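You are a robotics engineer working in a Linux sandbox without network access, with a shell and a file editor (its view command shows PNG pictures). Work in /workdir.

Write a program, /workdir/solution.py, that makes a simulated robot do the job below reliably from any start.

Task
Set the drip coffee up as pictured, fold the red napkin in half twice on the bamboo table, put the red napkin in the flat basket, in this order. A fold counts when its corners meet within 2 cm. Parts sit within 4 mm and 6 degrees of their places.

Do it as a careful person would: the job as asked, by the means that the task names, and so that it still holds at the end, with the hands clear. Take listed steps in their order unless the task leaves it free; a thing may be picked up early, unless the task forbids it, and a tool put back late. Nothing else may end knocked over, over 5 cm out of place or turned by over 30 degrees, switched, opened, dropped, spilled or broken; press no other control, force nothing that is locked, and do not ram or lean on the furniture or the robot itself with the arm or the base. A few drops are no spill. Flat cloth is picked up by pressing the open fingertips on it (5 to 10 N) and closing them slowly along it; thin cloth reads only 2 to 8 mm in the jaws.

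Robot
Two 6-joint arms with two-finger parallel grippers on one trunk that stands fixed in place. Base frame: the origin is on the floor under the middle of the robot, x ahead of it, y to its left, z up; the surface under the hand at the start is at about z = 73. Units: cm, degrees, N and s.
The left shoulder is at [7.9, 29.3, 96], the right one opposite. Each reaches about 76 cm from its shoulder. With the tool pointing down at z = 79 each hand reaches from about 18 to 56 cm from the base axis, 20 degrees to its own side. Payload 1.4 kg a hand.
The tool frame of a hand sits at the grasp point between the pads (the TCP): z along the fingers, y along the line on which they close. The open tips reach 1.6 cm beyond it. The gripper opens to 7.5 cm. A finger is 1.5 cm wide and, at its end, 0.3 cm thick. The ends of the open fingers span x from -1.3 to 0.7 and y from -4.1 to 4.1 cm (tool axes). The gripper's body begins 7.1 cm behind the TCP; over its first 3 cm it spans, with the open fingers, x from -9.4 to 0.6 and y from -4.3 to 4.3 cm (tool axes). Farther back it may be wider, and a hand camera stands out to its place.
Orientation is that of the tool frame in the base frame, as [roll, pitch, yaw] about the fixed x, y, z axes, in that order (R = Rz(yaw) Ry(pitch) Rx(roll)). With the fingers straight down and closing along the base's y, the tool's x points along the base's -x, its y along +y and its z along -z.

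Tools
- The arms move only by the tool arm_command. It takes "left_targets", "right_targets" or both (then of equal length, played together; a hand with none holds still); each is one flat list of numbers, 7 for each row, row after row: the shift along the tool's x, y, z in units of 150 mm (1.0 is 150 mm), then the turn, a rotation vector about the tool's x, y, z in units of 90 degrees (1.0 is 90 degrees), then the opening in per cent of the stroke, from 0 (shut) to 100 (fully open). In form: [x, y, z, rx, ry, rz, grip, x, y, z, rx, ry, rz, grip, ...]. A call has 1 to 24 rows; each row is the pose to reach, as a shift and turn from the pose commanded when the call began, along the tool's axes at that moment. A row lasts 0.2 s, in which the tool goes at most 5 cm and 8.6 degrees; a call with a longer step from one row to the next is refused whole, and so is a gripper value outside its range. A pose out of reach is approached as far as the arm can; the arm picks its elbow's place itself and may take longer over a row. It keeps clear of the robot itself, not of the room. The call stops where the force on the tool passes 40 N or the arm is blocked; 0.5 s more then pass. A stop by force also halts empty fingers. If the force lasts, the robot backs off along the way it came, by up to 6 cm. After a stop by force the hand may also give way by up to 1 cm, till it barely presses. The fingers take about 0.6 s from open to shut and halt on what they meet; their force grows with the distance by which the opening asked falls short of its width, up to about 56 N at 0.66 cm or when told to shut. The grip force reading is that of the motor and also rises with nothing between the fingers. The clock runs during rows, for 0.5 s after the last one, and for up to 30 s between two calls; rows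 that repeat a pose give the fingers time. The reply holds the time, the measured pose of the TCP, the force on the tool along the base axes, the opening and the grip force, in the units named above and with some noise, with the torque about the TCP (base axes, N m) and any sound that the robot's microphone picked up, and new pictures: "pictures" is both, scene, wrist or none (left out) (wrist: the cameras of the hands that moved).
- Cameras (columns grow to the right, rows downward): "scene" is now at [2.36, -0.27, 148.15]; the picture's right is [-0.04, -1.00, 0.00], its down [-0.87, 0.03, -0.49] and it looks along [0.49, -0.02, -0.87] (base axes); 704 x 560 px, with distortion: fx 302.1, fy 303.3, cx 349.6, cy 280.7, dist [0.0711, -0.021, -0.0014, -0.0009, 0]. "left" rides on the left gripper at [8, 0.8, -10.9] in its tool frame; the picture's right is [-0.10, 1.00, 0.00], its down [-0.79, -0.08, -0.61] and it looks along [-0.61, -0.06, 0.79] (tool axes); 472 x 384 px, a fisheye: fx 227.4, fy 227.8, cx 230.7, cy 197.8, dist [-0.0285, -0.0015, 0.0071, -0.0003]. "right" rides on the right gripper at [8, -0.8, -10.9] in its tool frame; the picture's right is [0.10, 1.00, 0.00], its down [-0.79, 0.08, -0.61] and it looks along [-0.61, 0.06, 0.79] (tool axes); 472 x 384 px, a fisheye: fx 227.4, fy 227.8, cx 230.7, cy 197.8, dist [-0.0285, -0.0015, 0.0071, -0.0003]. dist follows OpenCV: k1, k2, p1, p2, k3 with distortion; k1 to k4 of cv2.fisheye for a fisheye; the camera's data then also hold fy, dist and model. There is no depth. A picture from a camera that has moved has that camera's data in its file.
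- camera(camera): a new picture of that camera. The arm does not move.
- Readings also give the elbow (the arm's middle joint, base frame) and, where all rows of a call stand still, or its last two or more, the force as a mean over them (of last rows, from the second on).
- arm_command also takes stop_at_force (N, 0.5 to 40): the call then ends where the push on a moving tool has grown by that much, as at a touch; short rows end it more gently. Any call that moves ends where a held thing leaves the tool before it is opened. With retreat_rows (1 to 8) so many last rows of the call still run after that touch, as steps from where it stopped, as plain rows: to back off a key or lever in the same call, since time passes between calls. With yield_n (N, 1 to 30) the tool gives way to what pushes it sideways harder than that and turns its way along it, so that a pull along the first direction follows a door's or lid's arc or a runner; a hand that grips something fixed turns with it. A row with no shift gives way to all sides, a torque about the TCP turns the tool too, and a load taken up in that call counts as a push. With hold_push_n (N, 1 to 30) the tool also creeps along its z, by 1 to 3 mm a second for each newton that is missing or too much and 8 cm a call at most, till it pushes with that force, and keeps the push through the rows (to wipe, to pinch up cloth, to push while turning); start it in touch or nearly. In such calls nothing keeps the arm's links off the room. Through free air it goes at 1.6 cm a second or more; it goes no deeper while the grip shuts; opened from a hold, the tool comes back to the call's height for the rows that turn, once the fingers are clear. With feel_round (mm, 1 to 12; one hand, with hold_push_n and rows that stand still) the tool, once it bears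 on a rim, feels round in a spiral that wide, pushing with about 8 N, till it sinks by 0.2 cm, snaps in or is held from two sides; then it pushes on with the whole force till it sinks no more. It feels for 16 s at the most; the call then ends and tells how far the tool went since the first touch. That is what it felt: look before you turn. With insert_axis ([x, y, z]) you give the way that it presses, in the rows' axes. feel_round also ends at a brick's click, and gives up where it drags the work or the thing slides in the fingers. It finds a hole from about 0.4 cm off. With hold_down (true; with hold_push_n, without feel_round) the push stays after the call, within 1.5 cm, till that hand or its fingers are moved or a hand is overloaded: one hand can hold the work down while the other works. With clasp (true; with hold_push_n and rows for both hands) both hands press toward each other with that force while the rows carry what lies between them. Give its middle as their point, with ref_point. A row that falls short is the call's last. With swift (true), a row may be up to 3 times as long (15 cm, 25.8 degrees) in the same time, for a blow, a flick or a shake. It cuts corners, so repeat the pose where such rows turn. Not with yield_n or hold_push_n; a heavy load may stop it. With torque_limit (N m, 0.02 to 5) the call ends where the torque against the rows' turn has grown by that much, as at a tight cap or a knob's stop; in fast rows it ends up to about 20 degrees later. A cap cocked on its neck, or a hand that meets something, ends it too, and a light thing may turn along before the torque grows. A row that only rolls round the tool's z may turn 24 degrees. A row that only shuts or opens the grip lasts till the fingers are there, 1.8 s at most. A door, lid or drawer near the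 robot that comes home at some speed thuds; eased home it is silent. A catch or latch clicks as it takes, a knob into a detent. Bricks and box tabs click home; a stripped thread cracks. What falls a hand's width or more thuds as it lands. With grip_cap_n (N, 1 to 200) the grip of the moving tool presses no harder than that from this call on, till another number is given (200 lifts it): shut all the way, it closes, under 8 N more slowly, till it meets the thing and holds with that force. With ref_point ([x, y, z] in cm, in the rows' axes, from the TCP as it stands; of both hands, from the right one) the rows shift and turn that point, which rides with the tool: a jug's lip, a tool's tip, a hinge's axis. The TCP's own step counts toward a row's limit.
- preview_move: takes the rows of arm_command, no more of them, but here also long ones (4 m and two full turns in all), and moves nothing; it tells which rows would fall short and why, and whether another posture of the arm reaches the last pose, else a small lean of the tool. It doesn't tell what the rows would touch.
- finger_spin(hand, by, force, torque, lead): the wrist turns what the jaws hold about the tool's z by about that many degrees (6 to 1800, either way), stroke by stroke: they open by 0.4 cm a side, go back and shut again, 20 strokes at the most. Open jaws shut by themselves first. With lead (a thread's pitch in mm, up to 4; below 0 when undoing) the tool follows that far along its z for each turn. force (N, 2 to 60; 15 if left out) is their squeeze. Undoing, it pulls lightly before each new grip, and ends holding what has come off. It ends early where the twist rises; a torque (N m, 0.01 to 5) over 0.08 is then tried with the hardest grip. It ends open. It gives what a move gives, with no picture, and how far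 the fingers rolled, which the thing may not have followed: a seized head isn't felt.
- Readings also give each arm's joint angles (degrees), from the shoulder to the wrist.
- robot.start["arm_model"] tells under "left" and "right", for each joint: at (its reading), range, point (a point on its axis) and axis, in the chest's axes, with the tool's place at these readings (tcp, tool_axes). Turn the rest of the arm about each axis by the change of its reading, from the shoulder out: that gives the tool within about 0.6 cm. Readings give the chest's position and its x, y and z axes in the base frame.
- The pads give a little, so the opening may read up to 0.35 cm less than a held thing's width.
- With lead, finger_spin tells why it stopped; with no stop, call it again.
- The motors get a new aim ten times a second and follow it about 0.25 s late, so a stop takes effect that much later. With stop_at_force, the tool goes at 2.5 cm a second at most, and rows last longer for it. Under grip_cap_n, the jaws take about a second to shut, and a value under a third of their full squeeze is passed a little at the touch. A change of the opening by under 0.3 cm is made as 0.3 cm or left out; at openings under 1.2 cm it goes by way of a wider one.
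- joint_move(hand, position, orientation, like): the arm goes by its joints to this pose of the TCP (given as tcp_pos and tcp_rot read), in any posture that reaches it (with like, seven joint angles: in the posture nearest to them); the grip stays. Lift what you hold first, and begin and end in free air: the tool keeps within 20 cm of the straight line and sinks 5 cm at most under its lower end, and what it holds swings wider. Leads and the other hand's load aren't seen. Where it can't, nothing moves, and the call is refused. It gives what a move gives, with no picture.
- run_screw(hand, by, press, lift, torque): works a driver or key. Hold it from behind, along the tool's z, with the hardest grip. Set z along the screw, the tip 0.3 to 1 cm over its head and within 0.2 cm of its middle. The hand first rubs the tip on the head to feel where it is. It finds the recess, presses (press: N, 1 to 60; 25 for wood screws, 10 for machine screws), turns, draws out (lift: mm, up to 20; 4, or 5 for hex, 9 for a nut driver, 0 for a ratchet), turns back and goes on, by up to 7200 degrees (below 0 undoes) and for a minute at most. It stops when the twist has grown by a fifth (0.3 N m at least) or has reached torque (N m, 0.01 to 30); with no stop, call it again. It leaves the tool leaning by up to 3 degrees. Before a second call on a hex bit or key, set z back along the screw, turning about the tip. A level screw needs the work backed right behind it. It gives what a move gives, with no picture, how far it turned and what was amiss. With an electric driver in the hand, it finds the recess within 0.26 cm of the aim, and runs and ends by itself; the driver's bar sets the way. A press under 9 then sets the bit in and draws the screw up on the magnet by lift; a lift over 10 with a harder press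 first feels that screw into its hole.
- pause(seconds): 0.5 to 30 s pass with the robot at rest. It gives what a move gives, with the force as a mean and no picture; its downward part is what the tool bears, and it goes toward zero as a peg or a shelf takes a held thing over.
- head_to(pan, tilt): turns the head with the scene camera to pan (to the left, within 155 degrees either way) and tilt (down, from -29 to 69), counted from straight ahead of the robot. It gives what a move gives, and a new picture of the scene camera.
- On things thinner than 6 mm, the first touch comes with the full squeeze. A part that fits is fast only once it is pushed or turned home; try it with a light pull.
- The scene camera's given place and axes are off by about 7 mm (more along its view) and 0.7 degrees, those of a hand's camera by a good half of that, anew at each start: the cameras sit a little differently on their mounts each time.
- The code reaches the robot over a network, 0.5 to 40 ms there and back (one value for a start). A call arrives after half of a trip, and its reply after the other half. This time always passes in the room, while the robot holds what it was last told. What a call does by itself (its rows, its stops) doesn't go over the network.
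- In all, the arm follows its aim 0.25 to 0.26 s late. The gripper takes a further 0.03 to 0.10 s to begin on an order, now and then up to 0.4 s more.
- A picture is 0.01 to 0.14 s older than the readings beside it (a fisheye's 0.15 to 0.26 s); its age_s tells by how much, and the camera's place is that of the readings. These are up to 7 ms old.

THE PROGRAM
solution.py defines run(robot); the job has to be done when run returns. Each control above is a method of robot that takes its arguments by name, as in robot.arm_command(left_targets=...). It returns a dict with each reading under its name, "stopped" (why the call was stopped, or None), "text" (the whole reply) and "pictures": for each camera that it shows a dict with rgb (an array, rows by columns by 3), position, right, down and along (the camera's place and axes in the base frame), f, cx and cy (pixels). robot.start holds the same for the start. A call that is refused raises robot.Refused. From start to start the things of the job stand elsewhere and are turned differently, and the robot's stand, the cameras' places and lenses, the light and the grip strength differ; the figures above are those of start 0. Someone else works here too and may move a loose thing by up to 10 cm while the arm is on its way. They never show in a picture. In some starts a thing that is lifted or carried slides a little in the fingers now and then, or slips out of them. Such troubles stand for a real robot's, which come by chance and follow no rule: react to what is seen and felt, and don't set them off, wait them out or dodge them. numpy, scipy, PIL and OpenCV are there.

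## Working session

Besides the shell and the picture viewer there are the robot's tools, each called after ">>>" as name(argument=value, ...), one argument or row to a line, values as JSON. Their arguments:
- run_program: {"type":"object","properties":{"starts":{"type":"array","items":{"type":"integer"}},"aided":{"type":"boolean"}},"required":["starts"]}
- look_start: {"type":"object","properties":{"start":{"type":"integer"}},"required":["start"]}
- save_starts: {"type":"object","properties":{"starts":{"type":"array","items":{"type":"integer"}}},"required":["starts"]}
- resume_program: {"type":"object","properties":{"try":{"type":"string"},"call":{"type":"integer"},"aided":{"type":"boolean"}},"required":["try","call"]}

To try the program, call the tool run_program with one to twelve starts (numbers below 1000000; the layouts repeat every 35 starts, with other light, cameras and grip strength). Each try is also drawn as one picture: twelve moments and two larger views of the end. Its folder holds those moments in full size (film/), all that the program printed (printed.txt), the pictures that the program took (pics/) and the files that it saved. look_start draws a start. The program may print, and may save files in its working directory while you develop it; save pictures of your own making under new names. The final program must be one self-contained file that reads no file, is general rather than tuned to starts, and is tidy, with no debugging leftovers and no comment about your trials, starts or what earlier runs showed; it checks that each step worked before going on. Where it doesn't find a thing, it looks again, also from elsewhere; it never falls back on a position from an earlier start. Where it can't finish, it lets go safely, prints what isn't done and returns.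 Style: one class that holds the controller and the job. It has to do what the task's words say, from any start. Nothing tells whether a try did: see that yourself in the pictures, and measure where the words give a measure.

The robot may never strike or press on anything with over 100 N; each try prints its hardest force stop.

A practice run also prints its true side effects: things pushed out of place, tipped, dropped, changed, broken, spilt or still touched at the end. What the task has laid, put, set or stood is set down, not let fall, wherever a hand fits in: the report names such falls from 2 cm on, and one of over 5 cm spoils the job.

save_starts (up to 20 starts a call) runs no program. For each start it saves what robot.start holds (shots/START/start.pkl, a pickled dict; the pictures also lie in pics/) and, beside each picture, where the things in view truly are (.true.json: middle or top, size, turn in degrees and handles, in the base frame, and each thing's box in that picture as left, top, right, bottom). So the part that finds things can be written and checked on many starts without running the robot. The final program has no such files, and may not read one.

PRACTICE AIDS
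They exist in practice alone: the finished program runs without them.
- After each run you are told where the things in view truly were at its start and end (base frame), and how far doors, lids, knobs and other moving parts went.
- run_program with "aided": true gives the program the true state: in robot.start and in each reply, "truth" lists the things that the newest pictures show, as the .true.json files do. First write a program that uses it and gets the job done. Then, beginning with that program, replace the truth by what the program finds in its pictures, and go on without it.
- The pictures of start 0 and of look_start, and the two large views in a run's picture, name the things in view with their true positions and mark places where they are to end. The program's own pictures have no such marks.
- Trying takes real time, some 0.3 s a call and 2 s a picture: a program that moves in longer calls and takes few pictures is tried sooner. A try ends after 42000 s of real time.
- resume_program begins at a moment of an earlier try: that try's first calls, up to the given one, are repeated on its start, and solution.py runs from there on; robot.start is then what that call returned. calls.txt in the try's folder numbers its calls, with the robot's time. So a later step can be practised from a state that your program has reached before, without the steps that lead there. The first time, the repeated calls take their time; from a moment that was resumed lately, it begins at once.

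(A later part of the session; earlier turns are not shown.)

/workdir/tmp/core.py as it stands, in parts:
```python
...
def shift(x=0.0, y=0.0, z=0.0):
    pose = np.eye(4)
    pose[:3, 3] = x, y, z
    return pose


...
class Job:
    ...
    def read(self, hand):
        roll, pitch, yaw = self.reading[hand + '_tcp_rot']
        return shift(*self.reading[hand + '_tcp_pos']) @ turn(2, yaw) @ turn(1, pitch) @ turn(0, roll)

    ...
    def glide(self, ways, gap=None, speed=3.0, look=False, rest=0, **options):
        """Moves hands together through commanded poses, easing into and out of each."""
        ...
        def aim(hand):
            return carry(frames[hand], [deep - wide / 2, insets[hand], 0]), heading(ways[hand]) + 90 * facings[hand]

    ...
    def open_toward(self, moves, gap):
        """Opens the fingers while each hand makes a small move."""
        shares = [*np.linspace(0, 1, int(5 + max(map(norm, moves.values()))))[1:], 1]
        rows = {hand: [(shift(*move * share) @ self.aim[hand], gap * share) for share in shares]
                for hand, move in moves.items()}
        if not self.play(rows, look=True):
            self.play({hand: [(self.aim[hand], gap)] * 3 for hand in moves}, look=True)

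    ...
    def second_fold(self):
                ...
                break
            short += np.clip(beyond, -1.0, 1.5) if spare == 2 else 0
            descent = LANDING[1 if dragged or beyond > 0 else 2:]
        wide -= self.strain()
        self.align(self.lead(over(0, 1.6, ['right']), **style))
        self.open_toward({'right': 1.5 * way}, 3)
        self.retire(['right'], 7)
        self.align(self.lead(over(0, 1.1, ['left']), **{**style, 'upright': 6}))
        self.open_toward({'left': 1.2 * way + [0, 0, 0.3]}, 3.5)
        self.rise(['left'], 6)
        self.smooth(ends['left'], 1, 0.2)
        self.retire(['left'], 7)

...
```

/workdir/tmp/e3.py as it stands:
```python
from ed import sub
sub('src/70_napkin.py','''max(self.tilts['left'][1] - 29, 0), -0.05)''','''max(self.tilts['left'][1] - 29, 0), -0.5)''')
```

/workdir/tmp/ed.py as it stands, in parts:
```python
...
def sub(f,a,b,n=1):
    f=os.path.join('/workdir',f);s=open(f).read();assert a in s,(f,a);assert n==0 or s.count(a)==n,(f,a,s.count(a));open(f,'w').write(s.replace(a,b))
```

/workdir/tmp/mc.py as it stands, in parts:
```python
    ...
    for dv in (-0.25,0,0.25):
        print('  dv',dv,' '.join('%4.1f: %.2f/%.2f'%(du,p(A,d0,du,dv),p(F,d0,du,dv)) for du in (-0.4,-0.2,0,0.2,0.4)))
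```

View /workdir/tmp/a.png

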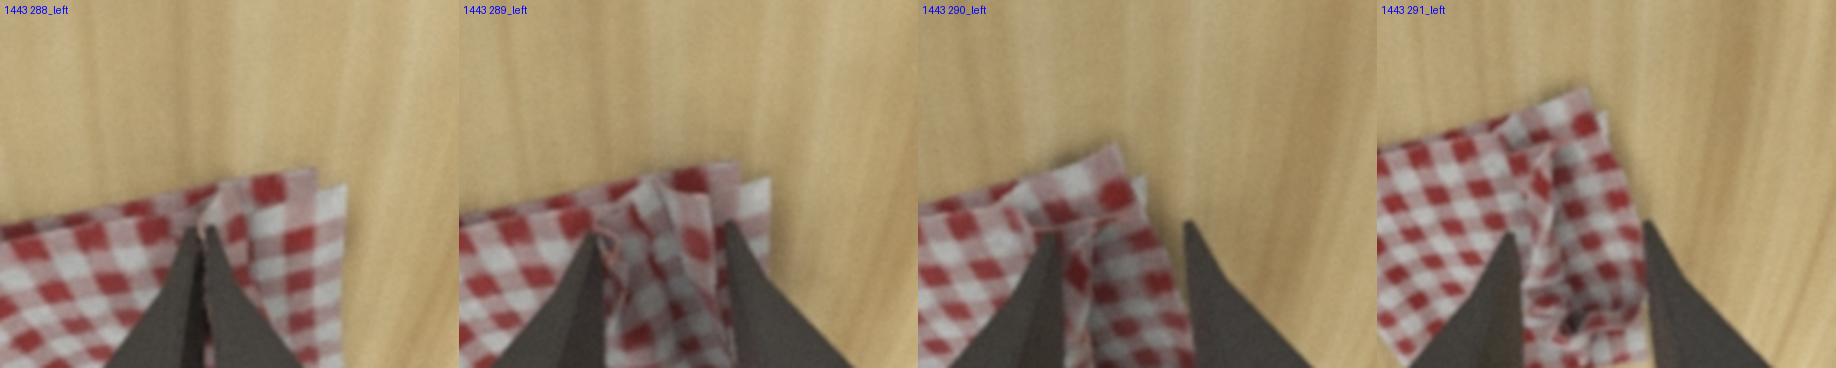

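```bash
cd /workdir/tmp; cat > e4.py <<'E'
from ed import sub
sub('src/70_napkin.py','''        self.open_toward({'left': 1.2 * way + [0, 0, 0.3]}, 3.5)
''','''        self.open_toward({'left': 1.2 * way + [0, 0, 0.3]}, 3.5)
        # The rear finger sweeps the standing hems ahead, or the upper one might fall back.
        self.glide({'left': [shift(*2.5 * way + [0, 0, 0.3]) @ self.aim['left']]}, speed=0.5, rest=2)
''')
E
python e4.py; cd ..; ./build.sh; cd tmp; cat > mc2.py <<'E'
import numpy as np,io,contextlib
from numpy.linalg import norm
with contextlib.redirect_stdout(io.StringIO()):
    exec(open('end.py').read()); A1=np.array(A); A1[:,0,0]-=0.55
    exec(open('end2.py').read()); A2=np.array(A)
S=np.vstack([A1,A2]); print(S.mean(0).round(2).tolist())
rng=np.random.default_rng(0)
def p(S,d0,du,dv):
    X=np.repeat(S,800,0).copy(); X[:,:,:2]+=rng.normal(0,0.2,X[:,:,:2].shape)
    X[:,0,1]+=d0; X[:,1:,0]+=du; X[:,1:,1]+=dv
    X=np.concatenate([X,np.zeros((len(X),1,3))],1)
    return (norm(X[:,:,None]-X[:,None],axis=3).max((1,2))<2).mean()
for d0 in (0.25,0,-0.25):
    print('c0 v',d0)
    for dv in (-0.2,0,0.2,0.4,0.6):
        print('  dv',dv,' '.join('%4.1f: %.2f'%(du,p(S,d0,du,dv)) for du in (-0.2,0,0.2,0.4)))
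E
python mc2.py; grep -n "def steps_between" -A5 core.py
```

```text
[[0.39, 0.14, 0.05], [0.53, 0.01, 0.58], [-0.43, -0.28, 0.53]]
c0 v 0.25
  dv -0.2 -0.2: 0.52  0.0: 0.55  0.2: 0.55  0.4: 0.52
  dv 0 -0.2: 0.56  0.0: 0.61  0.2: 0.61  0.4: 0.57
  dv 0.2 -0.2: 0.58  0.0: 0.62  0.2: 0.64  0.4: 0.61
  dv 0.4 -0.2: 0.56  0.0: 0.62  0.2: 0.64  0.4: 0.63
  dv 0.6 -0.2: 0.53  0.0: 0.59  0.2: 0.62  0.4: 0.62
c0 v 0
  dv -0.2 -0.2: 0.57  0.0: 0.61  0.2: 0.61  0.4: 0.57
  dv 0 -0.2: 0.60  0.0: 0.64  0.2: 0.65  0.4: 0.61
  dv 0.2 -0.2: 0.58  0.0: 0.64  0.2: 0.66  0.4: 0.64
  dv 0.4 -0.2: 0.55  0.0: 0.61  0.2: 0.64  0.4: 0.63
  dv 0.6 -0.2: 0.51  0.0: 0.56  0.2: 0.60  0.4: 0.59
c0 v -0.25
  dv -0.2 -0.2: 0.59  0.0: 0.63  0.2: 0.63  0.4: 0.60
  dv 0 -0.2: 0.59  0.0: 0.65  0.2: 0.66  0.4: 0.63
  dv 0.2 -0.2: 0.57  0.0: 0.62  0.2: 0.65  0.4: 0.63
  dv 0.4 -0.2: 0.52  0.0: 0.57  0.2: 0.61  0.4: 0.60
  dv 0.6 -0.2: 0.46  0.0: 0.51  0.2: 0.55  0.4: 0.55
855:def steps_between(start, end, stride, angle):
856-    change = untwist(invert(start) @ end)
857-    return int(np.ceil(max(norm(change[:3]) / stride, norm(change[3:]) / angle, 1e-6)))
858-
859-
860-def plan_route(hand, hands, goal, gap, poses, spared=(), load=None):
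```

```bash
cd /workdir; awk 'length>120' solution.py | head -3; grep -n "STEPS\|truth\|open(" solution.py | grep -v "def \|fit_open\|open_toward" | head; tail -n 4 solution.py; cd tmp; timeout 200 python mock.py 19 2>&1 | tail -2 | cut -c1-200; cp ../solution.py solution_C.py; cp -r ../src src_v33; diff solution_B.py solution_C.py
```

```text
def run(robot):
    Job(robot).run()
19 t232 n112  | first  at [45. 15.] th10 | secon  | stow   p[[-0,15,0],[-0,15,0]] [[-4,22,0],[5,17,0]] t[[0,4,0]] p[[0,8,0]] [[0,8,0]] t[[0,4,0]] p[[0,8,0]] p[[-0,20,0]] a[[-1,6,0],[-1,48,4]] a[[-0,6,
1982a1983,1984
>         # The rear finger sweeps the standing hems ahead, or the upper one might fall back.
>         self.glide({'left': [shift(*2.5 * way + [0, 0, 0.3]) @ self.aim['left']]}, speed=0.5, rest=2)
```

>>> run_program(
  starts=[1454,1456,1458,1459,1460,1462,1463,1464,1465,1466,1467,1468],
)

```text
start 1454: the program ran to its end; ended at 607 s after 266 calls; force stops 0; side effects: none; picture: runs/060_start1454/film.png
truly, at the start (base frame, cm): coffee server middle [62.2, -14.0, 73.9], turned -91.0 degrees; small tumbler middle [39.5, -4.5, 76.9], turned -81.0 degrees; phin cup middle [32.7, -13.3, 76.0], turned -90.0 degrees; phin press middle [32.1, -2.3, 75.0], turned -88.0 degrees; phin lid middle [41.9, -13.2, 74.5], turned -58.0 degrees; milk pot middle [31.1, -21.8, 75.3], turned 26.0 degrees; small tea cup middle [41.9, -22.9, 75.1], turned -97.0 degrees; red napkin middle [46.3, 16.5, 73.0], its own corners [[29.4, 30.9, 73.1], [31.9, 0.7, 73.1], [62.2, 2.7, 73.1], [59.7, 32.8, 73.1]], 100% lying open; bamboo table top [60.0, 31.5, 73.0], turned -90.0 degrees; guest basket top [41.0, -37.3, 73.4], turned -90.0 degrees; flat basket middle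 [41.0, -37.3, 74.2], turned -90.0 degrees
truly, at the end (base frame, cm): coffee server middle [62.2, -14.0, 73.9], turned -91.0 degrees; small tumbler middle [62.4, -10.3, 78.1], turned -99.0 degrees; phin cup middle [62.4, -10.3, 84.5], turned -136.0 degrees; phin lid middle [62.2, -10.3, 88.4], turned -65.0 degrees; milk pot middle [65.7, -18.9, 76.5], turned 7.0 degrees; small tea cup middle [58.6, -18.8, 76.3], turned -126.0 degrees; red napkin middle [40.7, -37.4, 73.9], its own corners [[38.1, -27.8, 73.7], [38.6, -27.8, 75.0], [37.4, -28.3, 74.4], [37.7, -28.2, 73.5]], 27% lying open; bamboo table top [60.0, 31.5, 73.0], turned -90.0 degrees; guest basket top [41.0, -37.3, 73.4], turned -90.0 degrees; flat basket middle [41.0, -37.3, 74.2], turned -90.0 degrees; teal t-shirt middle [51.6, 60.5, 73.2], its own corners (two of the hem, then the upper outer ends) [[29.7, 42.3, 73.2], [27.3, 75.5, 73.2], [61.3, 86.5, 73.3], [64.8, 36.2, 73.3]], the middle of its top edge [71.8, 62.0, 73.2], 100% lying open
Done.

start 1456: the program ran to its end; ended at 672 s after 298 calls; force stops 0; side effects: none; picture: runs/060_start1456/film.png
truly, at the start (base frame, cm): coffee server middle [59.7, -15.0, 73.9], turned -89.0 degrees; small tumbler middle [47.1, -10.2, 76.9], turned -113.0 degrees; phin cup middle [37.8, -18.5, 76.0], turned -93.0 degrees; phin press middle [36.2, -9.0, 75.0], turned 55.0 degrees; phin lid middle [47.8, -19.0, 74.5], turned -90.0 degrees; milk pot middle [37.2, -26.2, 75.3], turned -87.0 degrees; small tea cup middle [44.1, -26.6, 75.1], turned 98.0 degrees; red napkin middle [47.5, 12.2, 73.0], its own corners [[31.3, 27.3, 73.1], [32.4, -2.9, 73.1], [62.8, -2.3, 73.1], [61.6, 27.9, 73.1]], 100% lying open;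 bamboo table top [65.0, 26.5, 73.0], turned -90.0 degrees; guest basket top [47.9, -42.0, 73.4], turned -85.0 degrees; flat basket middle [47.9, -42.0, 74.2], turned -85.0 degrees
truly, at the end (base frame, cm): coffee server middle [60.1, -15.1, 73.9], turned -91.0 degrees; small tumbler middle [60.2, -11.4, 78.1], turned -121.0 degrees; phin cup middle [60.1, -11.4, 84.5], turned -134.0 degrees; phin lid middle [60.1, -11.4, 88.4], turned -87.0 degrees; milk pot middle [63.7, -19.9, 76.5], turned -55.0 degrees; small tea cup middle [56.4, -19.8, 76.3], turned 123.0 degrees; red napkin middle [45.4, -43.6, 74.0], its own corners [[39.2, -34.5, 73.5], [40.8, -35.9, 74.9], [38.8, -37.8, 74.1], [40.2, -35.0, 73.5]], 25% lying open; bamboo table top [65.0, 26.5, 73.0], turned -90.0 degrees; guest basket top [47.9, -42.0, 73.4], turned -85.0 degrees; flat basket middle [47.9, -42.0, 74.2], turned -85.0 degrees; teal t-shirt middle [56.6, 55.5, 73.2], its own corners (two of the hem, then the upper outer ends) [[34.7, 37.3, 73.2], [32.3, 70.5, 73.2], [66.3, 81.5, 73.3], [69.8, 31.2, 73.3]], the middle of its top edge [76.8, 57.0, 73.2], 100% lying open
Done.

start 1458: the program ran to its end; ended at 50 s after 6 calls; force stops 0; side effects: none; picture: runs/060_start1458/film.png
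truly, at the start (base frame, cm): coffee server middle [64.5, -23.6, 73.9], turned 3.0 degrees; small tumbler middle [50.1, -15.2, 76.9], turned -70.0 degrees; phin cup middle [39.2, -22.4, 76.0], turned -93.0 degrees; phin press middle [35.1, -14.2, 75.0], turned -88.0 degrees; phin lid middle [50.3, -24.1, 74.5], turned -83.0 degrees; milk pot middle [34.9, -33.9, 75.3], turned 174.0 degrees; small tea cup middle [44.4, -31.7, 75.1], turned -102.0 degrees; red napkin middle [48.0, 6.5, 73.0], its own corners [[32.0, 21.8, 73.1], [32.7, -8.4, 73.1], [63.1, -8.2, 73.1], [62.3, 22.0, 73.1]], 100% lying open; bamboo table top [65.0, 21.5, 73.0], turned -90.0 degrees; guest basket top [51.0, -47.1, 73.4], turned -87.0 degrees; flat basket middle [51.0, -47.1, 74.2], turned -87.0 degrees
truly, at the end (base frame, cm): coffee server middle [64.5, -23.6, 73.9], turned 3.0 degrees; small tumbler middle [50.1, -15.2, 76.9], turned -70.0 degrees; phin cup middle [39.2, -22.4, 76.0], turned -93.0 degrees; phin press middle [35.1, -14.2, 75.0], turned -88.0 degrees; phin lid middle [50.3, -24.1, 74.5], turned -83.0 degrees; milk pot middle [34.9, -33.9, 75.3], turned 174.0 degrees; small tea cup middle [44.4, -31.7, 75.1], turned -102.0 degrees; red napkin middle [48.0, 6.5, 73.0], its own corners [[32.0, 21.8, 73.1], [32.7, -8.4, 73.1], [63.1, -8.2, 73.1], [62.3, 22.0, 73.1]], 100% lying open; bamboo table top [65.0, 21.5, 73.0], turned -90.0 degrees; guest basket top [51.0, -47.1, 73.4], turned -87.0 degrees; flat basket middle [51.0, -47.1, 74.2], turned -87.0 degrees; teal t-shirt middle [56.6, 50.5, 73.2], its own corners (two of the hem, then the upper outer ends) [[34.7, 32.3, 73.2], [32.3, 65.5, 73.2], [66.3, 76.5, 73.3], [69.8, 26.2, 73.3]], the middle of its top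 edge [76.8, 52.0, 73.2], 100% lying open
there is no room to handle the lid
there is no room to handle the lid
there is no room to handle the lid
there is no room to handle the lid
Not done: making room, setting up the tumbler, setting up the phin, setting up the press, setting up the lid, setting up the pot, setting up the tea, folding the napkin, putting the napkin in the basket

start 1459: the program ran to its end; ended at 743 s after 317 calls; force stops 0; side effects: none; picture: runs/060_start1459/film.png
truly, at the start (base frame, cm): coffee server middle [66.7, -19.1, 73.9], turned -71.0 degrees; small tumbler middle [49.9, -10.5, 76.9], turned -77.0 degrees; phin cup middle [42.3, -23.3, 76.0], turned -22.0 degrees; phin press middle [41.0, -7.0, 75.0], turned 117.0 degrees; phin lid middle [52.0, -19.9, 74.5], turned -87.0 degrees; milk pot middle [43.3, -32.1, 75.3], turned 171.0 degrees; small tea cup middle [52.2, -26.9, 75.1], turned -88.0 degrees; red napkin middle [56.1, 10.9, 73.0], its own corners [[42.6, 28.5, 73.1], [38.7, -1.5, 73.1], [68.7, -6.0, 73.1], [72.6, 24.0, 73.1]], 100% lying open; bamboo table top [70.0, 26.5, 73.0], turned -90.0 degrees; guest basket top [58.1, -43.0, 73.4], turned -87.0 degrees; flat basket middle [58.1, -43.0, 74.2], turned -87.0 degrees
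truly, at the end (base frame, cm): coffee server middle [63.2, -19.5, 73.9], turned -96.0 degrees; small tumbler middle [63.7, -15.9, 78.1], turned -93.0 degrees; phin cup middle [63.7, -15.9, 84.5], turned -22.0 degrees; phin lid middle [63.5, -16.0, 88.4], turned -86.0 degrees; milk pot middle [66.2, -24.7, 76.5], turned -140.0 degrees; small tea cup middle [59.1, -23.9, 76.3], turned -66.0 degrees; red napkin middle [58.8, -44.1, 73.8], its own corners [[53.7, -35.2, 73.5], [54.3, -36.2, 74.5], [52.9, -36.1, 74.0], [53.4, -35.6, 73.5]], 26% lying open; bamboo table top [70.0, 26.5, 73.0], turned -90.0 degrees; guest basket top [58.1, -43.0, 73.4], turned -87.0 degrees
the tumbler slipped out of the fingers
Done.

start 1460: the program ran to its end; ended at 626 s after 277 calls; force stops 0; side effects: none; picture: runs/060_start1460/film.png
truly, at the start (base frame, cm): coffee server middle [64.9, -10.9, 73.9], turned -93.0 degrees; small tumbler middle [46.8, -3.9, 76.9], turned -72.0 degrees; phin cup middle [41.0, -13.7, 76.0], turned -92.0 degrees; phin press middle [38.5, -5.6, 75.0], turned -14.0 degrees; phin lid middle [52.1, -13.8, 74.5], turned -84.0 degrees; milk pot middle [42.8, -22.0, 75.3], turned -106.0 degrees; small tea cup middle [53.1, -21.4, 75.1], turned -86.0 degrees; red napkin middle [57.5, 17.2, 73.0], its own corners [[42.1, 33.2, 73.1], [41.6, 2.9, 73.1], [72.0, 1.9, 73.1], [72.4, 32.1, 73.1]], 100% lying open; bamboo table top [70.0, 31.5, 73.0], turned -90.0 degrees; guest basket top [52.3, -37.7, 73.4], turned -83.0 degrees; flat basket middle [52.3, -37.7, 74.2], turned -83.0 degrees
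truly, at the end (base frame, cm): coffee server middle [64.9, -10.9, 73.9], turned -93.0 degrees; small tumbler middle [65.2, -7.1, 78.1], turned -85.0 degrees; phin cup middle [65.1, -7.2, 84.5], turned -95.0 degrees; phin lid middle [65.2, -7.3, 88.4], turned -72.0 degrees; milk pot middle [68.3, -15.8, 76.5], turned -76.0 degrees; small tea cup middle [61.1, -15.5, 76.3], turned -62.0 degrees; red napkin middle [51.5, -38.7, 73.8], its own corners [[45.5, -29.8, 73.5], [45.6, -30.2, 73.8], [45.5, -31.5, 74.2], [46.6, -30.2, 73.5]], 26% lying open; bamboo table top [70.0, 31.5, 73.0], turned -90.0 degrees; guest basket top [52.3, -37.7, 73.4], turned -83.0 degrees; flat basket middle [52.3, -37.7, 74.2], turned -83.0 degrees
Done.

start 1462: the program ran to its end; ended at 801 s after 352 calls; force stops 0; side effects: none; picture: runs/060_start1462/film.png
truly, at the start (base frame, cm): coffee server middle [66.2, -21.4, 73.9], turned 91.0 degrees; small tumbler middle [52.4, -9.7, 76.9], turned -177.0 degrees; phin cup middle [43.0, -18.7, 76.0], turned -90.0 degrees; phin press middle [42.0, -7.3, 75.0], turned 171.0 degrees; phin lid middle [53.5, -18.5, 74.5], turned -91.0 degrees; milk pot middle [40.7, -28.5, 75.3], turned -94.0 degrees; small tea cup middle [49.4, -27.4, 75.1], turned 132.0 degrees; red napkin middle [55.1, 10.9, 73.0], its own corners [[39.6, 26.8, 73.1], [39.3, -3.5, 73.1], [69.7, -4.3, 73.1], [69.9, 25.9, 73.1]], 100% lying open; bamboo table top [70.0, 26.5, 73.0], turned -90.0 degrees; guest basket top [55.3, -42.5, 73.4], turned -88.0 degrees; flat basket middle [55.3, -42.5, 74.2], turned -88.0 degrees
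truly, at the end (base frame, cm): coffee server middle [66.2, -21.4, 73.9], turned 90.0 degrees; small tumbler middle [66.4, -25.1, 78.1], turned 165.0 degrees; phin cup middle [66.4, -25.0, 84.5], turned -96.0 degrees; phin lid middle [66.4, -25.0, 88.4], turned -100.0 degrees; milk pot middle [62.7, -16.7, 76.5], turned -134.0 degrees; small tea cup middle [69.8, -16.6, 76.3], turned 100.0 degrees; red napkin middle [55.7, -42.5, 73.9], its own corners [[50.1, -33.6, 73.5], [53.0, -33.4, 75.7], [48.7, -43.0, 74.4], [51.8, -33.8, 73.6]], 28% lying open; bamboo table top [70.0, 26.5, 73.0], turned -90.0 degrees; guest basket top [55.3, -42.5, 73.4], turned -88.0 degrees; flat basket middle [55.3, -42.5, 74.2], turned -88.0 degrees
the napkin's hem is not where it was
Done.

start 1463: the program ran to its end; ended at 662 s after 278 calls; force stops 0; side effects: none; picture: runs/060_start1463/film.png
truly, at the start (base frame, cm): coffee server middle [61.9, -2.4, 73.9], turned 81.0 degrees; small tumbler middle [48.8, 5.0, 76.9], turned 93.0 degrees; phin cup middle [36.3, -4.2, 76.0], turned -88.0 degrees; phin press middle [34.5, 7.1, 75.0], turned 144.0 degrees; phin lid middle [45.5, -3.6, 74.5], turned -92.0 degrees; milk pot middle [36.6, -14.9, 75.3], turned -60.0 degrees; small tea cup middle [44.9, -11.9, 75.1], turned -92.0 degrees; red napkin middle [53.8, 27.4, 73.0], its own corners [[38.4, 43.5, 73.1], [37.9, 13.2, 73.1], [68.2, 12.0, 73.1], [68.8, 42.3, 73.1]], 100% lying open; bamboo table top [65.0, 41.5, 73.0], turned -90.0 degrees; guest basket top [59.5, -27.6, 73.4], turned -82.0 degrees
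truly, at the end (base frame, cm): coffee server middle [59.3, -5.0, 73.9], turned 126.0 degrees; small tumbler middle [61.4, -8.0, 78.1], turned 76.0 degrees; phin cup middle [61.4, -8.1, 84.5], turned -107.0 degrees; phin lid middle [61.4, -8.1, 88.4], turned -94.0 degrees; milk pot middle [53.6, -3.2, 76.5], turned -39.0 degrees; small tea cup middle [59.4, 1.0, 76.3], turned -104.0 degrees; red napkin middle [60.1, -28.0, 73.8], its own corners [[52.8, -21.5, 73.5], [51.5, -22.4, 73.6], [51.4, -22.2, 73.7], [51.4, -22.8, 73.5]], 28% lying open; bamboo table top [65.0, 41.5, 73.0], turned -90.0 degrees; guest basket top [59.5, -27.6, 73.4], turned -82.0 degrees
Done.

start 1464: the program ran to its end; ended at 763 s after 331 calls; force stops 0; side effects: none; picture: runs/060_start1464/film.png
truly, at the start (base frame, cm): coffee server middle [50.4, -17.5, 73.9], turned -91.0 degrees; small tumbler middle [37.0, -8.9, 76.9], turned -79.0 degrees; phin cup middle [27.6, -19.5, 76.0], turned -87.0 degrees; phin press middle [24.9, -7.3, 75.0], turned 63.0 degrees; phin lid middle [38.1, -17.9, 74.5], turned -103.0 degrees; milk pot middle [26.9, -27.5, 75.3], turned -82.0 degrees; small tea cup middle [34.8, -28.2, 75.1], turned -81.0 degrees; red napkin middle [37.6, 13.0, 73.0], its own corners [[21.8, 28.6, 73.1], [22.1, -1.7, 73.1], [52.5, -1.9, 73.1], [52.1, 28.3, 73.1]], 100% lying open; bamboo table top [55.0, 26.5, 73.0], turned -90.0 degrees; guest basket top [39.2, -43.3, 73.4], turned -89.0 degrees; flat basket middle [39.2, -43.3, 74.2], turned -89.0 degrees; coffee leaflet middle [72.6, -16.8, 86.3], turned -80.0 degrees
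truly, at the end (base frame, cm): coffee server middle [50.4, -17.5, 73.9], turned -90.0 degrees; small tumbler middle [50.6, -13.7, 78.1], turned -95.0 degrees; phin cup middle [50.6, -13.7, 84.5], turned -137.0 degrees; phin lid middle [50.6, -13.7, 88.4], turned -108.0 degrees; milk pot middle [54.1, -22.3, 76.5], turned 179.0 degrees; small tea cup middle [46.8, -22.3, 76.3], turned -94.0 degrees; red napkin middle [37.5, -44.6, 73.8], its own corners [[31.5, -36.5, 73.5], [31.7, -36.6, 74.4], [31.3, -37.1, 73.7], [32.1, -37.0, 73.5]], 27% lying open; bamboo table top [55.0, 26.5, 73.0], turned -90.0 degrees; guest basket top [39.2, -43.3, 73.4], turned -89.0 degrees; flat basket middle [39.2, -43.3, 74.2], turned -89.0 degrees; teal t-shirt middle [46.6, 55.5, 73.2], its own corners (two of the hem, then the upper outer ends) [[24.7, 37.3, 73.2], [22.3, 70.5, 73.2], [56.3, 81.5, 73.3], [59.8, 31.2, 73.3]], the middle of its top edge [66.8, 57.0, 73.2], 100% lying open
Done.

start 1465: the program ran to its end; ended at 600 s after 262 calls; force stops 0; side effects: none; picture: runs/060_start1465/film.png
truly, at the start (base frame, cm): coffee server middle [65.9, -15.3, 73.9], turned -85.0 degrees; small tumbler middle [50.2, -4.9, 76.9], turned -176.0 degrees; phin cup middle [41.0, -12.8, 76.0], turned -97.0 degrees; phin press middle [40.5, -1.4, 75.0], turned -90.0 degrees; phin lid middle [50.5, -14.4, 74.5], turned -92.0 degrees; milk pot middle [45.1, -21.3, 75.3], turned -81.0 degrees; small tea cup middle [38.2, -29.8, 75.1], turned 106.0 degrees; red napkin middle [55.6, 17.1, 73.0], its own corners [[40.1, 33.0, 73.1], [39.8, 2.7, 73.1], [70.2, 1.9, 73.1], [70.4, 32.1, 73.1]], 100% lying open; bamboo table top [70.0, 31.5, 73.0], turned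 -90.0 degrees; guest basket top [53.0, -37.4, 73.4], turned -92.0 degrees; flat basket middle [53.0, -37.4, 74.2], turned -92.0 degrees
truly, at the end (base frame, cm): coffee server middle [65.9, -15.3, 73.9], turned -85.0 degrees; small tumbler middle [65.7, -11.6, 78.1], turned -177.0 degrees; phin cup middle [65.6, -11.6, 84.5], turned -106.0 degrees; phin lid middle [65.6, -11.6, 88.4], turned -94.0 degrees; milk pot middle [69.8, -19.8, 76.5], turned -54.0 degrees; small tea cup middle [62.7, -20.5, 76.3], turned 143.0 degrees; red napkin middle [52.3, -37.8, 73.8], its own corners [[47.4, -29.0, 73.6], [47.9, -29.5, 73.9], [46.0, -30.0, 73.9], [46.6, -28.9, 73.5]], 27% lying open; bamboo table top [70.0, 31.5, 73.0], turned -90.0 degrees; guest basket top [53.0, -37.4, 73.4], turned -92.0 degrees; flat basket middle [53.0, -37.4, 74.2], turned -92.0 degrees
Done.

start 1466: the program ran to its end; ended at 628 s after 275 calls; force stops 0; side effects: none; picture: runs/060_start1466/film.png
truly, at the start (base frame, cm): coffee server middle [67.7, -15.9, 73.9], turned -89.0 degrees; small tumbler middle [54.5, -9.4, 76.9], turned -79.0 degrees; phin cup middle [44.1, -17.8, 76.0], turned -88.0 degrees; phin press middle [45.3, -9.6, 75.0], turned -176.0 degrees; phin lid middle [55.6, -18.6, 74.5], turned -99.0 degrees; milk pot middle [44.5, -27.4, 75.3], turned -71.0 degrees; small tea cup middle [55.3, -26.7, 75.1], turned 93.0 degrees; red napkin middle [56.9, 11.3, 73.0], its own corners [[42.8, 28.5, 73.1], [39.9, -1.6, 73.1], [70.1, -5.2, 73.1], [73.0, 24.9, 73.1]], 100% lying open; bamboo table top [70.0, 26.5, 73.0], turned -90.0 degrees; guest basket top [52.5, -42.2, 73.4], turned -92.0 degrees; flat basket middle [52.5, -42.2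, 74.2], turned -92.0 degrees
truly, at the end (base frame, cm): coffee server middle [67.4, -17.6, 73.9], turned -97.0 degrees; small tumbler middle [68.0, -13.9, 78.1], turned -78.0 degrees; phin cup middle [68.0, -13.9, 84.5], turned -84.0 degrees; phin lid middle [68.0, -13.8, 88.4], turned -97.0 degrees; milk pot middle [70.5, -22.9, 76.5], turned 11.0 degrees; small tea cup middle [63.2, -21.9, 76.3], turned 118.0 degrees; red napkin middle [51.7, -43.5, 73.9], its own corners [[46.7, -34.9, 73.6], [46.9, -34.7, 74.2], [46.0, -35.1, 74.2], [46.7, -35.2, 73.5]], 27% lying open; bamboo table top [70.0, 26.5, 73.0], turned -90.0 degrees; guest basket top [52.5, -42.2, 73.4], turned -92.0 degrees; flat basket middle [52.5, -42.2, 74.2], turned -92.0 degrees
Done.

start 1467: the program ran to its end; ended at 773 s after 335 calls; force stops 0; side effects: none; picture: runs/060_start1467/film.png
truly, at the start (base frame, cm): coffee server middle [63.3, -13.0, 73.9], turned -94.0 degrees; small tumbler middle [42.5, -2.4, 76.9], turned -94.0 degrees; phin cup middle [38.2, -13.0, 76.0], turned -90.0 degrees; phin press middle [34.0, -3.4, 75.0], turned -42.0 degrees; phin lid middle [47.7, -14.2, 74.5], turned -66.0 degrees; milk pot middle [37.0, -23.2, 75.3], turned -93.0 degrees; small tea cup middle [44.1, -22.4, 75.1], turned -81.0 degrees; red napkin middle [47.1, 17.4, 73.0], its own corners [[31.1, 32.8, 73.1], [31.8, 2.5, 73.1], [62.1, 2.6, 73.1], [61.5, 32.9, 73.1]], 100% lying open; bamboo table top [65.0, 31.5, 73.0], turned -90.0 degrees; guest basket top [46.0, -37.3, 73.4], turned -90.0 degrees; flat basket middle [46.0, -37.3, 74.2], turned -90.0 degrees
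truly, at the end (base frame, cm): coffee server middle [63.3, -13.0, 73.9], turned -94.0 degrees; small tumbler middle [63.7, -9.2, 78.1], turned -111.0 degrees; phin cup middle [63.7, -9.1, 84.5], turned -107.0 degrees; phin lid middle [63.8, -9.1, 88.4], turned -57.0 degrees; milk pot middle [66.6, -18.1, 76.5], turned -4.0 degrees; small tea cup middle [59.2, -17.5, 76.3], turned -108.0 degrees; red napkin middle [44.9, -37.6, 73.9], its own corners [[40.5, -27.8, 74.0], [41.6, -28.0, 73.9], [41.3, -28.9, 74.5], [42.2, -28.3, 73.5]], 26% lying open; bamboo table top [65.0, 31.5, 73.0], turned -90.0 degrees; guest basket top [46.0, -37.3, 73.4], turned -90.0 degrees; flat basket middle [46.0, -37.3, 74.2], turned -90.0 degrees
Done.

start 1468: the program ran to its end; ended at 644 s after 277 calls; force stops 0; side effects: none; picture: runs/060_start1468/film.png
truly, at the start (base frame, cm): coffee server middle [60.7, -21.8, 73.9], turned -89.0 degrees; small tumbler middle [39.8, -8.9, 76.9], turned -177.0 degrees; phin cup middle [33.0, -22.6, 76.0], turned -89.0 degrees; phin press middle [30.8, -9.4, 75.0], turned -63.0 degrees; phin lid middle [47.6, -17.5, 74.5], turned -94.0 degrees; milk pot middle [26.6, -32.8, 75.3], turned 9.0 degrees; small tea cup middle [42.1, -28.4, 75.1], turned -89.0 degrees; red napkin middle [48.6, 12.1, 73.0], its own corners [[33.4, 28.2, 73.1], [32.6, -2.0, 73.1], [62.9, -3.4, 73.1], [63.7, 26.8, 73.1]], 100% lying open; bamboo table top [60.0, 26.5, 73.0], turned -90.0 degrees; guest basket top [41.3, -43.1, 73.4], turned -85.0 degrees; flat basket middle [41.3, -43.1, 74.2], turned -85.0 degrees
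truly, at the end (base frame, cm): coffee server middle [60.7, -21.8, 73.9], turned -89.0 degrees; small tumbler middle [60.7, -18.0, 78.1], turned 164.0 degrees; phin cup middle [60.8, -17.9, 84.5], turned -132.0 degrees; phin lid middle [60.8, -17.9, 88.4], turned -98.0 degrees; milk pot middle [64.4, -26.6, 76.5], turned 99.0 degrees; small tea cup middle [57.1, -26.7, 76.3], turned 21.0 degrees; red napkin middle [40.5, -43.6, 73.9], its own corners [[37.3, -33.8, 73.7], [37.4, -34.3, 74.7], [36.6, -34.5, 74.3], [37.4, -34.2, 73.5]], 26% lying open; bamboo table top [60.0, 26.5, 73.0], turned -90.0 degrees; guest basket top [41.3, -43.1, 73.4], turned -85.0 degrees; flat basket middle [41.3, -43.1, 74.2], turned -85.0 degrees; teal t-shirt middle [51.6, 55.5, 73.2], its own corners (two of the hem, then the upper outer ends) [[29.7, 37.3, 73.2], [27.3, 70.5, 73.2], [61.3, 81.5, 73.3], [64.8, 31.2, 73.3]], the middle of its top edge [71.8, 57.0, 73.2], 100% lying open
Done.
```

```bash
cd /workdir/tmp; cmp ../solution.py solution_C.py && echo same; cat > end3.py <<'E'
import numpy as np
from numpy.linalg import norm
D={1454:[[38.1, -27.8, 73.7], [38.6, -27.8, 75.0], [37.4, -28.3, 74.4], [37.7, -28.2, 73.5]],
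1456:[[39.2, -34.5, 73.5], [40.8, -35.9, 74.9], [38.8, -37.8, 74.1], [40.2, -35.0, 73.5]],
1459:[[53.7, -35.2, 73.5], [54.3, -36.2, 74.5], [52.9, -36.1, 74.0], [53.4, -35.6, 73.5]],
1460:[[45.5, -29.8, 73.5], [45.6, -30.2, 73.8], [45.5, -31.5, 74.2], [46.6, -30.2, 73.5]],
1462:[[50.1, -33.6, 73.5], [53.0, -33.4, 75.7], [48.7, -43.0, 74.4], [51.8, -33.8, 73.6]],
1463:[[52.8, -21.5, 73.5], [51.5, -22.4, 73.6], [51.4, -22.2, 73.7], [51.4, -22.8, 73.5]],
1464:[[31.5, -36.5, 73.5], [31.7, -36.6, 74.4], [31.3, -37.1, 73.7], [32.1, -37.0, 73.5]],
1465:[[47.4, -29.0, 73.6], [47.9, -29.5, 73.9], [46.0, -30.0, 73.9], [46.6, -28.9, 73.5]],
1466:[[46.7, -34.9, 73.6], [46.9, -34.7, 74.2], [46.0, -35.1, 74.2], [46.7, -35.2, 73.5]],
1467:[[40.5, -27.8, 74.0], [41.6, -28.0, 73.9], [41.3, -28.9, 74.5], [42.2, -28.3, 73.5]],
1468:[[37.3, -33.8, 73.7], [37.4, -34.3, 74.7], [36.6, -34.5, 74.3], [37.4, -34.2, 73.5]]}
a=np.radians(75);R=np.array([[np.cos(a),-np.sin(a),0],[np.sin(a),np.cos(a),0],[0,0,1]]);A=[]
np.set_printoptions(precision=1,suppress=True)
for k,C in D.items():
    C=np.array(C);O=(C-C[3])@R;M=norm(C[:,None]-C,axis=2);print(k,*O[:3],'MAX %.2f xy %.2f mid %.1f'%(M.max(),norm(C[:,None,:2]-C[:,:2],axis=2).max(),norm(C-C.mean(0),axis=1).max()))
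E
python end3.py; cat ../runs/060_start1458/calls.txt; ls ../runs/060_start1458/pics; sed -n 1,124p ../src/40_plan.py; sed -n 186,210p ../src/40_plan.py
```

```text
same
1454 [ 0.5 -0.3  0.2] [ 0.6 -0.8  1.5] [-0.2  0.3  0.9] MAX 1.79 xy 1.30 mid 1.1
1456 [0.2 1.1 0. ] [-0.7 -0.8  1.4] [-3.1  0.6  0.6] MAX 3.38 xy 3.32 mid 2.2
1459 [ 0.5 -0.2  0. ] [-0.3 -1.   1. ] [-0.6  0.4  0.5] MAX 1.54 xy 1.40 mid 1.0
1460 [0.1 1.2 0. ] [-0.3  1.   0.3] [-1.5  0.7  0.7] MAX 1.84 xy 1.70 mid 1.2
1462 [-0.2  1.7 -0.1] [ 0.7 -1.1  2.1] [-9.7  0.6  0.8] MAX 10.60 xy 10.52 mid 7.4
1463 [ 1.6 -1.   0. ] [0.4 0.  0.1] [0.6 0.2 0.2] MAX 1.91 xy 1.91 mid 1.3
1464 [0.3 0.7 0. ] [0.3 0.5 0.9] [-0.3  0.7  0.2] MAX 1.06 xy 0.81 mid 0.7
1465 [ 0.1 -0.8  0.1] [-0.2 -1.4  0.4] [-1.2  0.3  0.4] MAX 1.96 xy 1.96 mid 1.2
1466 [0.3 0.1 0.1] [ 0.5 -0.1  0.7] [-0.1  0.7  0.7] MAX 0.99 xy 0.98 mid 0.7
1467 [0.  1.8 0.5] [0.1 0.7 0.4] [-0.8  0.7  1. ] MAX 1.84 xy 1.77 mid 1.0
1468 [0.4 0.2 0.2] [-0.1 -0.   1.2] [-0.5  0.7  0.8] MAX 1.20 xy 0.99 mid 0.7
1 4.6 s arm_command
2 7.2 s arm_command
3 8.3 s head_to
4 23.5 s head_to
5 38.4 s head_to
6 49.7 s head_to
000_left.json
000_left.png
000_right.json
000_right.png
000_scene.json
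000_scene.png
004_scene.json
004_scene.png
005_scene.json
005_scene.png
006_scene.json
006_scene.png
007_scene.json
007_scene.png


# ---------------------------------------------------------------- room to move

# The coffee in the card's order: each part's support, its height on it, and how deep it dips in.
STACKING = {'tumbler': ('server', BOARD, 0.7), 'phin': ('tumbler', 7.25, 0.55), 'press': ('phin', 1.95, 4.15),
            'lid': ('phin', 5.4, 0.7), 'pot': ('server', BOARD, 0.7), 'tea': ('server', BOARD, 0.7)}
# How each part is held: its width in the jaws and the height of the fingertips on it.
GRIPS = {'tumbler': (5.5, 5.2), 'phin': (5.4, 3.5), 'press': (1.2, 2.7), 'lid': (1.45, 1.8),
         'pot': (4.1, 2.3), 'tea': (4.6, 2.3)}
PAD = np.array([-0.35, 0, 0.9])
TIPS = np.array([0.2, 0, TIP])
GRIP_FORCE = 35
LEANS = range(10, 57, 4)
# Flat things as rounded boxes: corner radius, bottom, top and half the straight lengths.
SLABS = {'server': [(2.07, 0, RING_TOP, 6.4, 4.7)], 'basket': [(1.5, 0, 2.4, 8.5, 8.5)],
         'napkin': [(0.1, 0, 0.1, 15, 15)], 'card': [(0.1, 0, 31, 5, 28)], 'table': [(0.1, -30, 0, 200, 200)]}
CARD = shift(8.3) @ turn(1, 28) @ shift(5)  # it leans back, close behind the server
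HAND_BALLS = np.array([[x, y, -8.2, r] for x, r in ((-0.6, 1.3), (-4.4, 1.3), (-6.4, 1.5), (-8.4, 2.0))
                       for y in (-3.9, -2, 0, 2, 3.9)] + [[-4.4, 0, z, 3.3] for z in (-12, -17, -22)]
                      + [[8.7, 0.8, -12.2, 2.3], [8.7, -0.8, -12.2, 2.3], [5, 0, -13, 1.3], [2, 0, -13, 1.3]])
FINGER_BALLS = np.array([[0.7 - r - share * (2 - 2 * r + 0.86 * (TIP - z)), r, z, r] for share in (0, 0.5, 1)
                         for z, r in ((1.4, 0.2), (0, 0.3), (-1.5, 0.45), (-3, 0.75), (-4.5, 1.1), (-6, 1.3))])


def opening(width):
    return min(width + 2.2, STROKE)


def seat(name, poses):
    support, height, _ = STACKING[name]
    return poses[support] @ shift(*SEATS.get(name, (0, 0))[:2], height)


def supports(name):
    return {STACKING[name][0]} | supports(STACKING[name][0]) if name in STACKING else set()


def grip_pose(name, foot, yaw, lean):
    """The tool's pose for holding a part that stands upright at foot."""
    pose = tool_pose([0, 0, 0], yaw, lean)
    axis, lowest = carry(pose, PAD), carry(pose, [0.5, 0, TIP])
    return shift(*(foot - [axis[0], axis[1], lowest[2] - GRIPS[name][1]])) @ pose


def tips_pose(spot, yaw, lean, roll=0.0):
    """The tool's pose with its fingertips at a spot; a roll tilts it sideways."""
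    return shift(*spot) @ turn(2, yaw) @ turn(0, roll) @ turn(1, 180 - lean) @ shift(*-TIPS)


def distance(balls, name, pose):
    """The least distance of balls (x, y, z, radius in the last axis) from a thing."""
    points = carry(invert(pose), balls[..., :3])
    least = np.inf
    for radius, bottom, top, *straight in BODIES.get(name) or SLABS[name]:
        out = norm(np.maximum(abs(points[..., :2]) - (straight or 0), 0), axis=-1) - radius
        up = np.maximum(points[..., 2] - top, bottom - points[..., 2])
        gap = np.hypot(np.maximum(out, 0), np.maximum(up, 0)) + np.minimum(np.maximum(out, up), 0)
        least = min(least, (gap - balls[..., 3]).min())
    return least


def clearance(tools, gap, poses, spared=(), load=None):
    """The least distance of the hand from the things, over the given tool poses.

    load is a held part's name and pose in the tool. It and the fingers' ends may touch the spared things.
    """
    fingers = np.vstack([(FINGER_BALLS + [0, gap / 2, 0, 0]) * [1, side, 1, 1] for side in (1, -1)])
    ends, body = fingers[fingers[:, 2] > -2], np.vstack([fingers[fingers[:, 2] <= -2], HAND_BALLS])
    if load:
        rim = [[r * np.cos(a), r * np.sin(a), z] for r, bottom, top in BODIES[load[0]] for z in (bottom, top)
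               for a in np.arange(10) * np.pi / 5]
        ends = np.vstack([ends, np.column_stack([carry(load[1], rim), np.zeros(len(rim))])])
    balls = np.vstack([body, ends])
    balls = np.array([np.column_stack([carry(tool, balls[:, :3]), balls[:, 3]]) for tool in tools])
    return min(distance(balls[:, :len(body)] if name in spared else balls, name, pose)
               for name, pose in poses.items() if not (load and name == load[0]))


def outward(hand, point):
    """The level direction from a shoulder to a point."""
    way = np.array([point[0] - 6, point[1] + 30 * SIDE[hand], 0])
    return way / norm(way)


def best_yaw(hand, name, foot, lean, poses, spared, rise):
    """The merit and the yaw of the best way to come down on a part's place by rise."""
    options = [(-np.inf, 0.0)]
    for swing in range(-90, 91, 10):
        yaw = heading(outward(hand, foot)) + swing
        tools = [shift(z=z) @ grip_pose(name, foot, yaw, lean) for z in (0, rise / 2, rise)]
        slack = min(leeway(hand, tools[0]), leeway(hand, tools[2]))
        if slack > 2:
            room = clearance(tools, opening(GRIPS[name][0]), poses, spared)
            merit = min(room, 1.2) * 2 + min(room, 3) * 0.3 + min(slack, 10) / 8 - abs(swing) / 150
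            options.append((merit - 10 * (room < 0.4), yaw))
    return max(options)


def plan_part(name, poses, foot, leans=LEANS):
    """The best merit (over 0 if it can be done), hand, lean and yaws for taking a part and setting it at foot."""
    others = {other: pose for other, pose in poses.items() if other != name}
    plans = []
    for hand, lean in itertools.product(SIDE, leans):
        down, yaw_down = best_yaw(hand, name, foot, lean, others, supports(name), STACKING[name][2] + 1)
        if down > -5:
            up, yaw_up = best_yaw(hand, name, poses[name][:3, 3], lean, others, supports(name), 4)
            plans.append((min(up, down) + 0.2 * max(up, down) - abs(lean) / 50, hand, lean, yaw_up, yaw_down))
    return max(plans, default=(-np.inf, None, 0, 0, 0))


def seating_merit(poses):
    """The merit of the hardest place to come down on, when the parts are set up in their order."""
    poses, merits = dict(poses), []
    for name in STACKING:
        del poses[name]
        merits.append(max(best_yaw(hand, name, seat(name, poses)[:3, 3], lean, poses, supports(name), 2)[0]
                          for hand, lean in itertools.product(SIDE, LEANS)))
        poses[name] = seat(name, poses)
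    return min(merits)


def free_spots(poses, cloth, edge):
    """Spots on the table within easy reach that keep off the things and the cloth, the roomiest first."""


def plan_slide(poses, cloth, wanted):
    """A short way for the empty server to where its seating merit is over wanted, and a grip for it; or None."""
    outline = np.array([[x, y, 1] for x in np.linspace(-6.4, 6.4, 7) for y in np.linspace(-4.7, 4.7, 4)])
    others, ways = {name: pose for name, pose in poses.items() if name not in ('server', 'table')}, []
    for x, y, angle in itertools.product(range(-8, 1), range(-6, 7, 3), range(-78, 79, 13)):
        way = [shift(x * share, y * share) @ poses['server'] @ turn(2, angle * share) for share in np.linspace(0, 1, 5)]
        balls = np.array([np.column_stack([carry(pose, outline), np.full(len(outline), 2.07)]) for pose in way])
        free = all(distance(balls[1:], *other) > min(1.0, distance(balls[0], *other)) for other in others.items())
        if free and distance(np.column_stack([cloth, np.ones(len(cloth))]), 'server', way[-1]) > 0:
            big, pot, tea = (norm(carry(way[-1], [*ring[:2], 0])[:2] - [6, -30]) for ring in SEATS.values())
            effort = 0.4 * np.hypot(x, y) + abs(angle) / 15 + 3 * (np.hypot(x, y) > 4.5 or abs(angle) > 30)
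            ways.append((max(2 * max(pot + 1, tea - 1) - big, 64) + effort, len(ways), way))
    for _, _, way in sorted(ways)[:6]:
        if seating_merit({**poses, 'server': way[-1]}) > wanted:
            merit, *grip = ring_grip(way, poses)
            if merit > 0:
                return way, *grip
    return None


def steps_between(start, end, stride, angle):
    change = untwist(invert(start) @ end)
    return int(np.ceil(max(norm(change[:3]) / stride, norm(change[3:]) / angle, 1e-6)))
```

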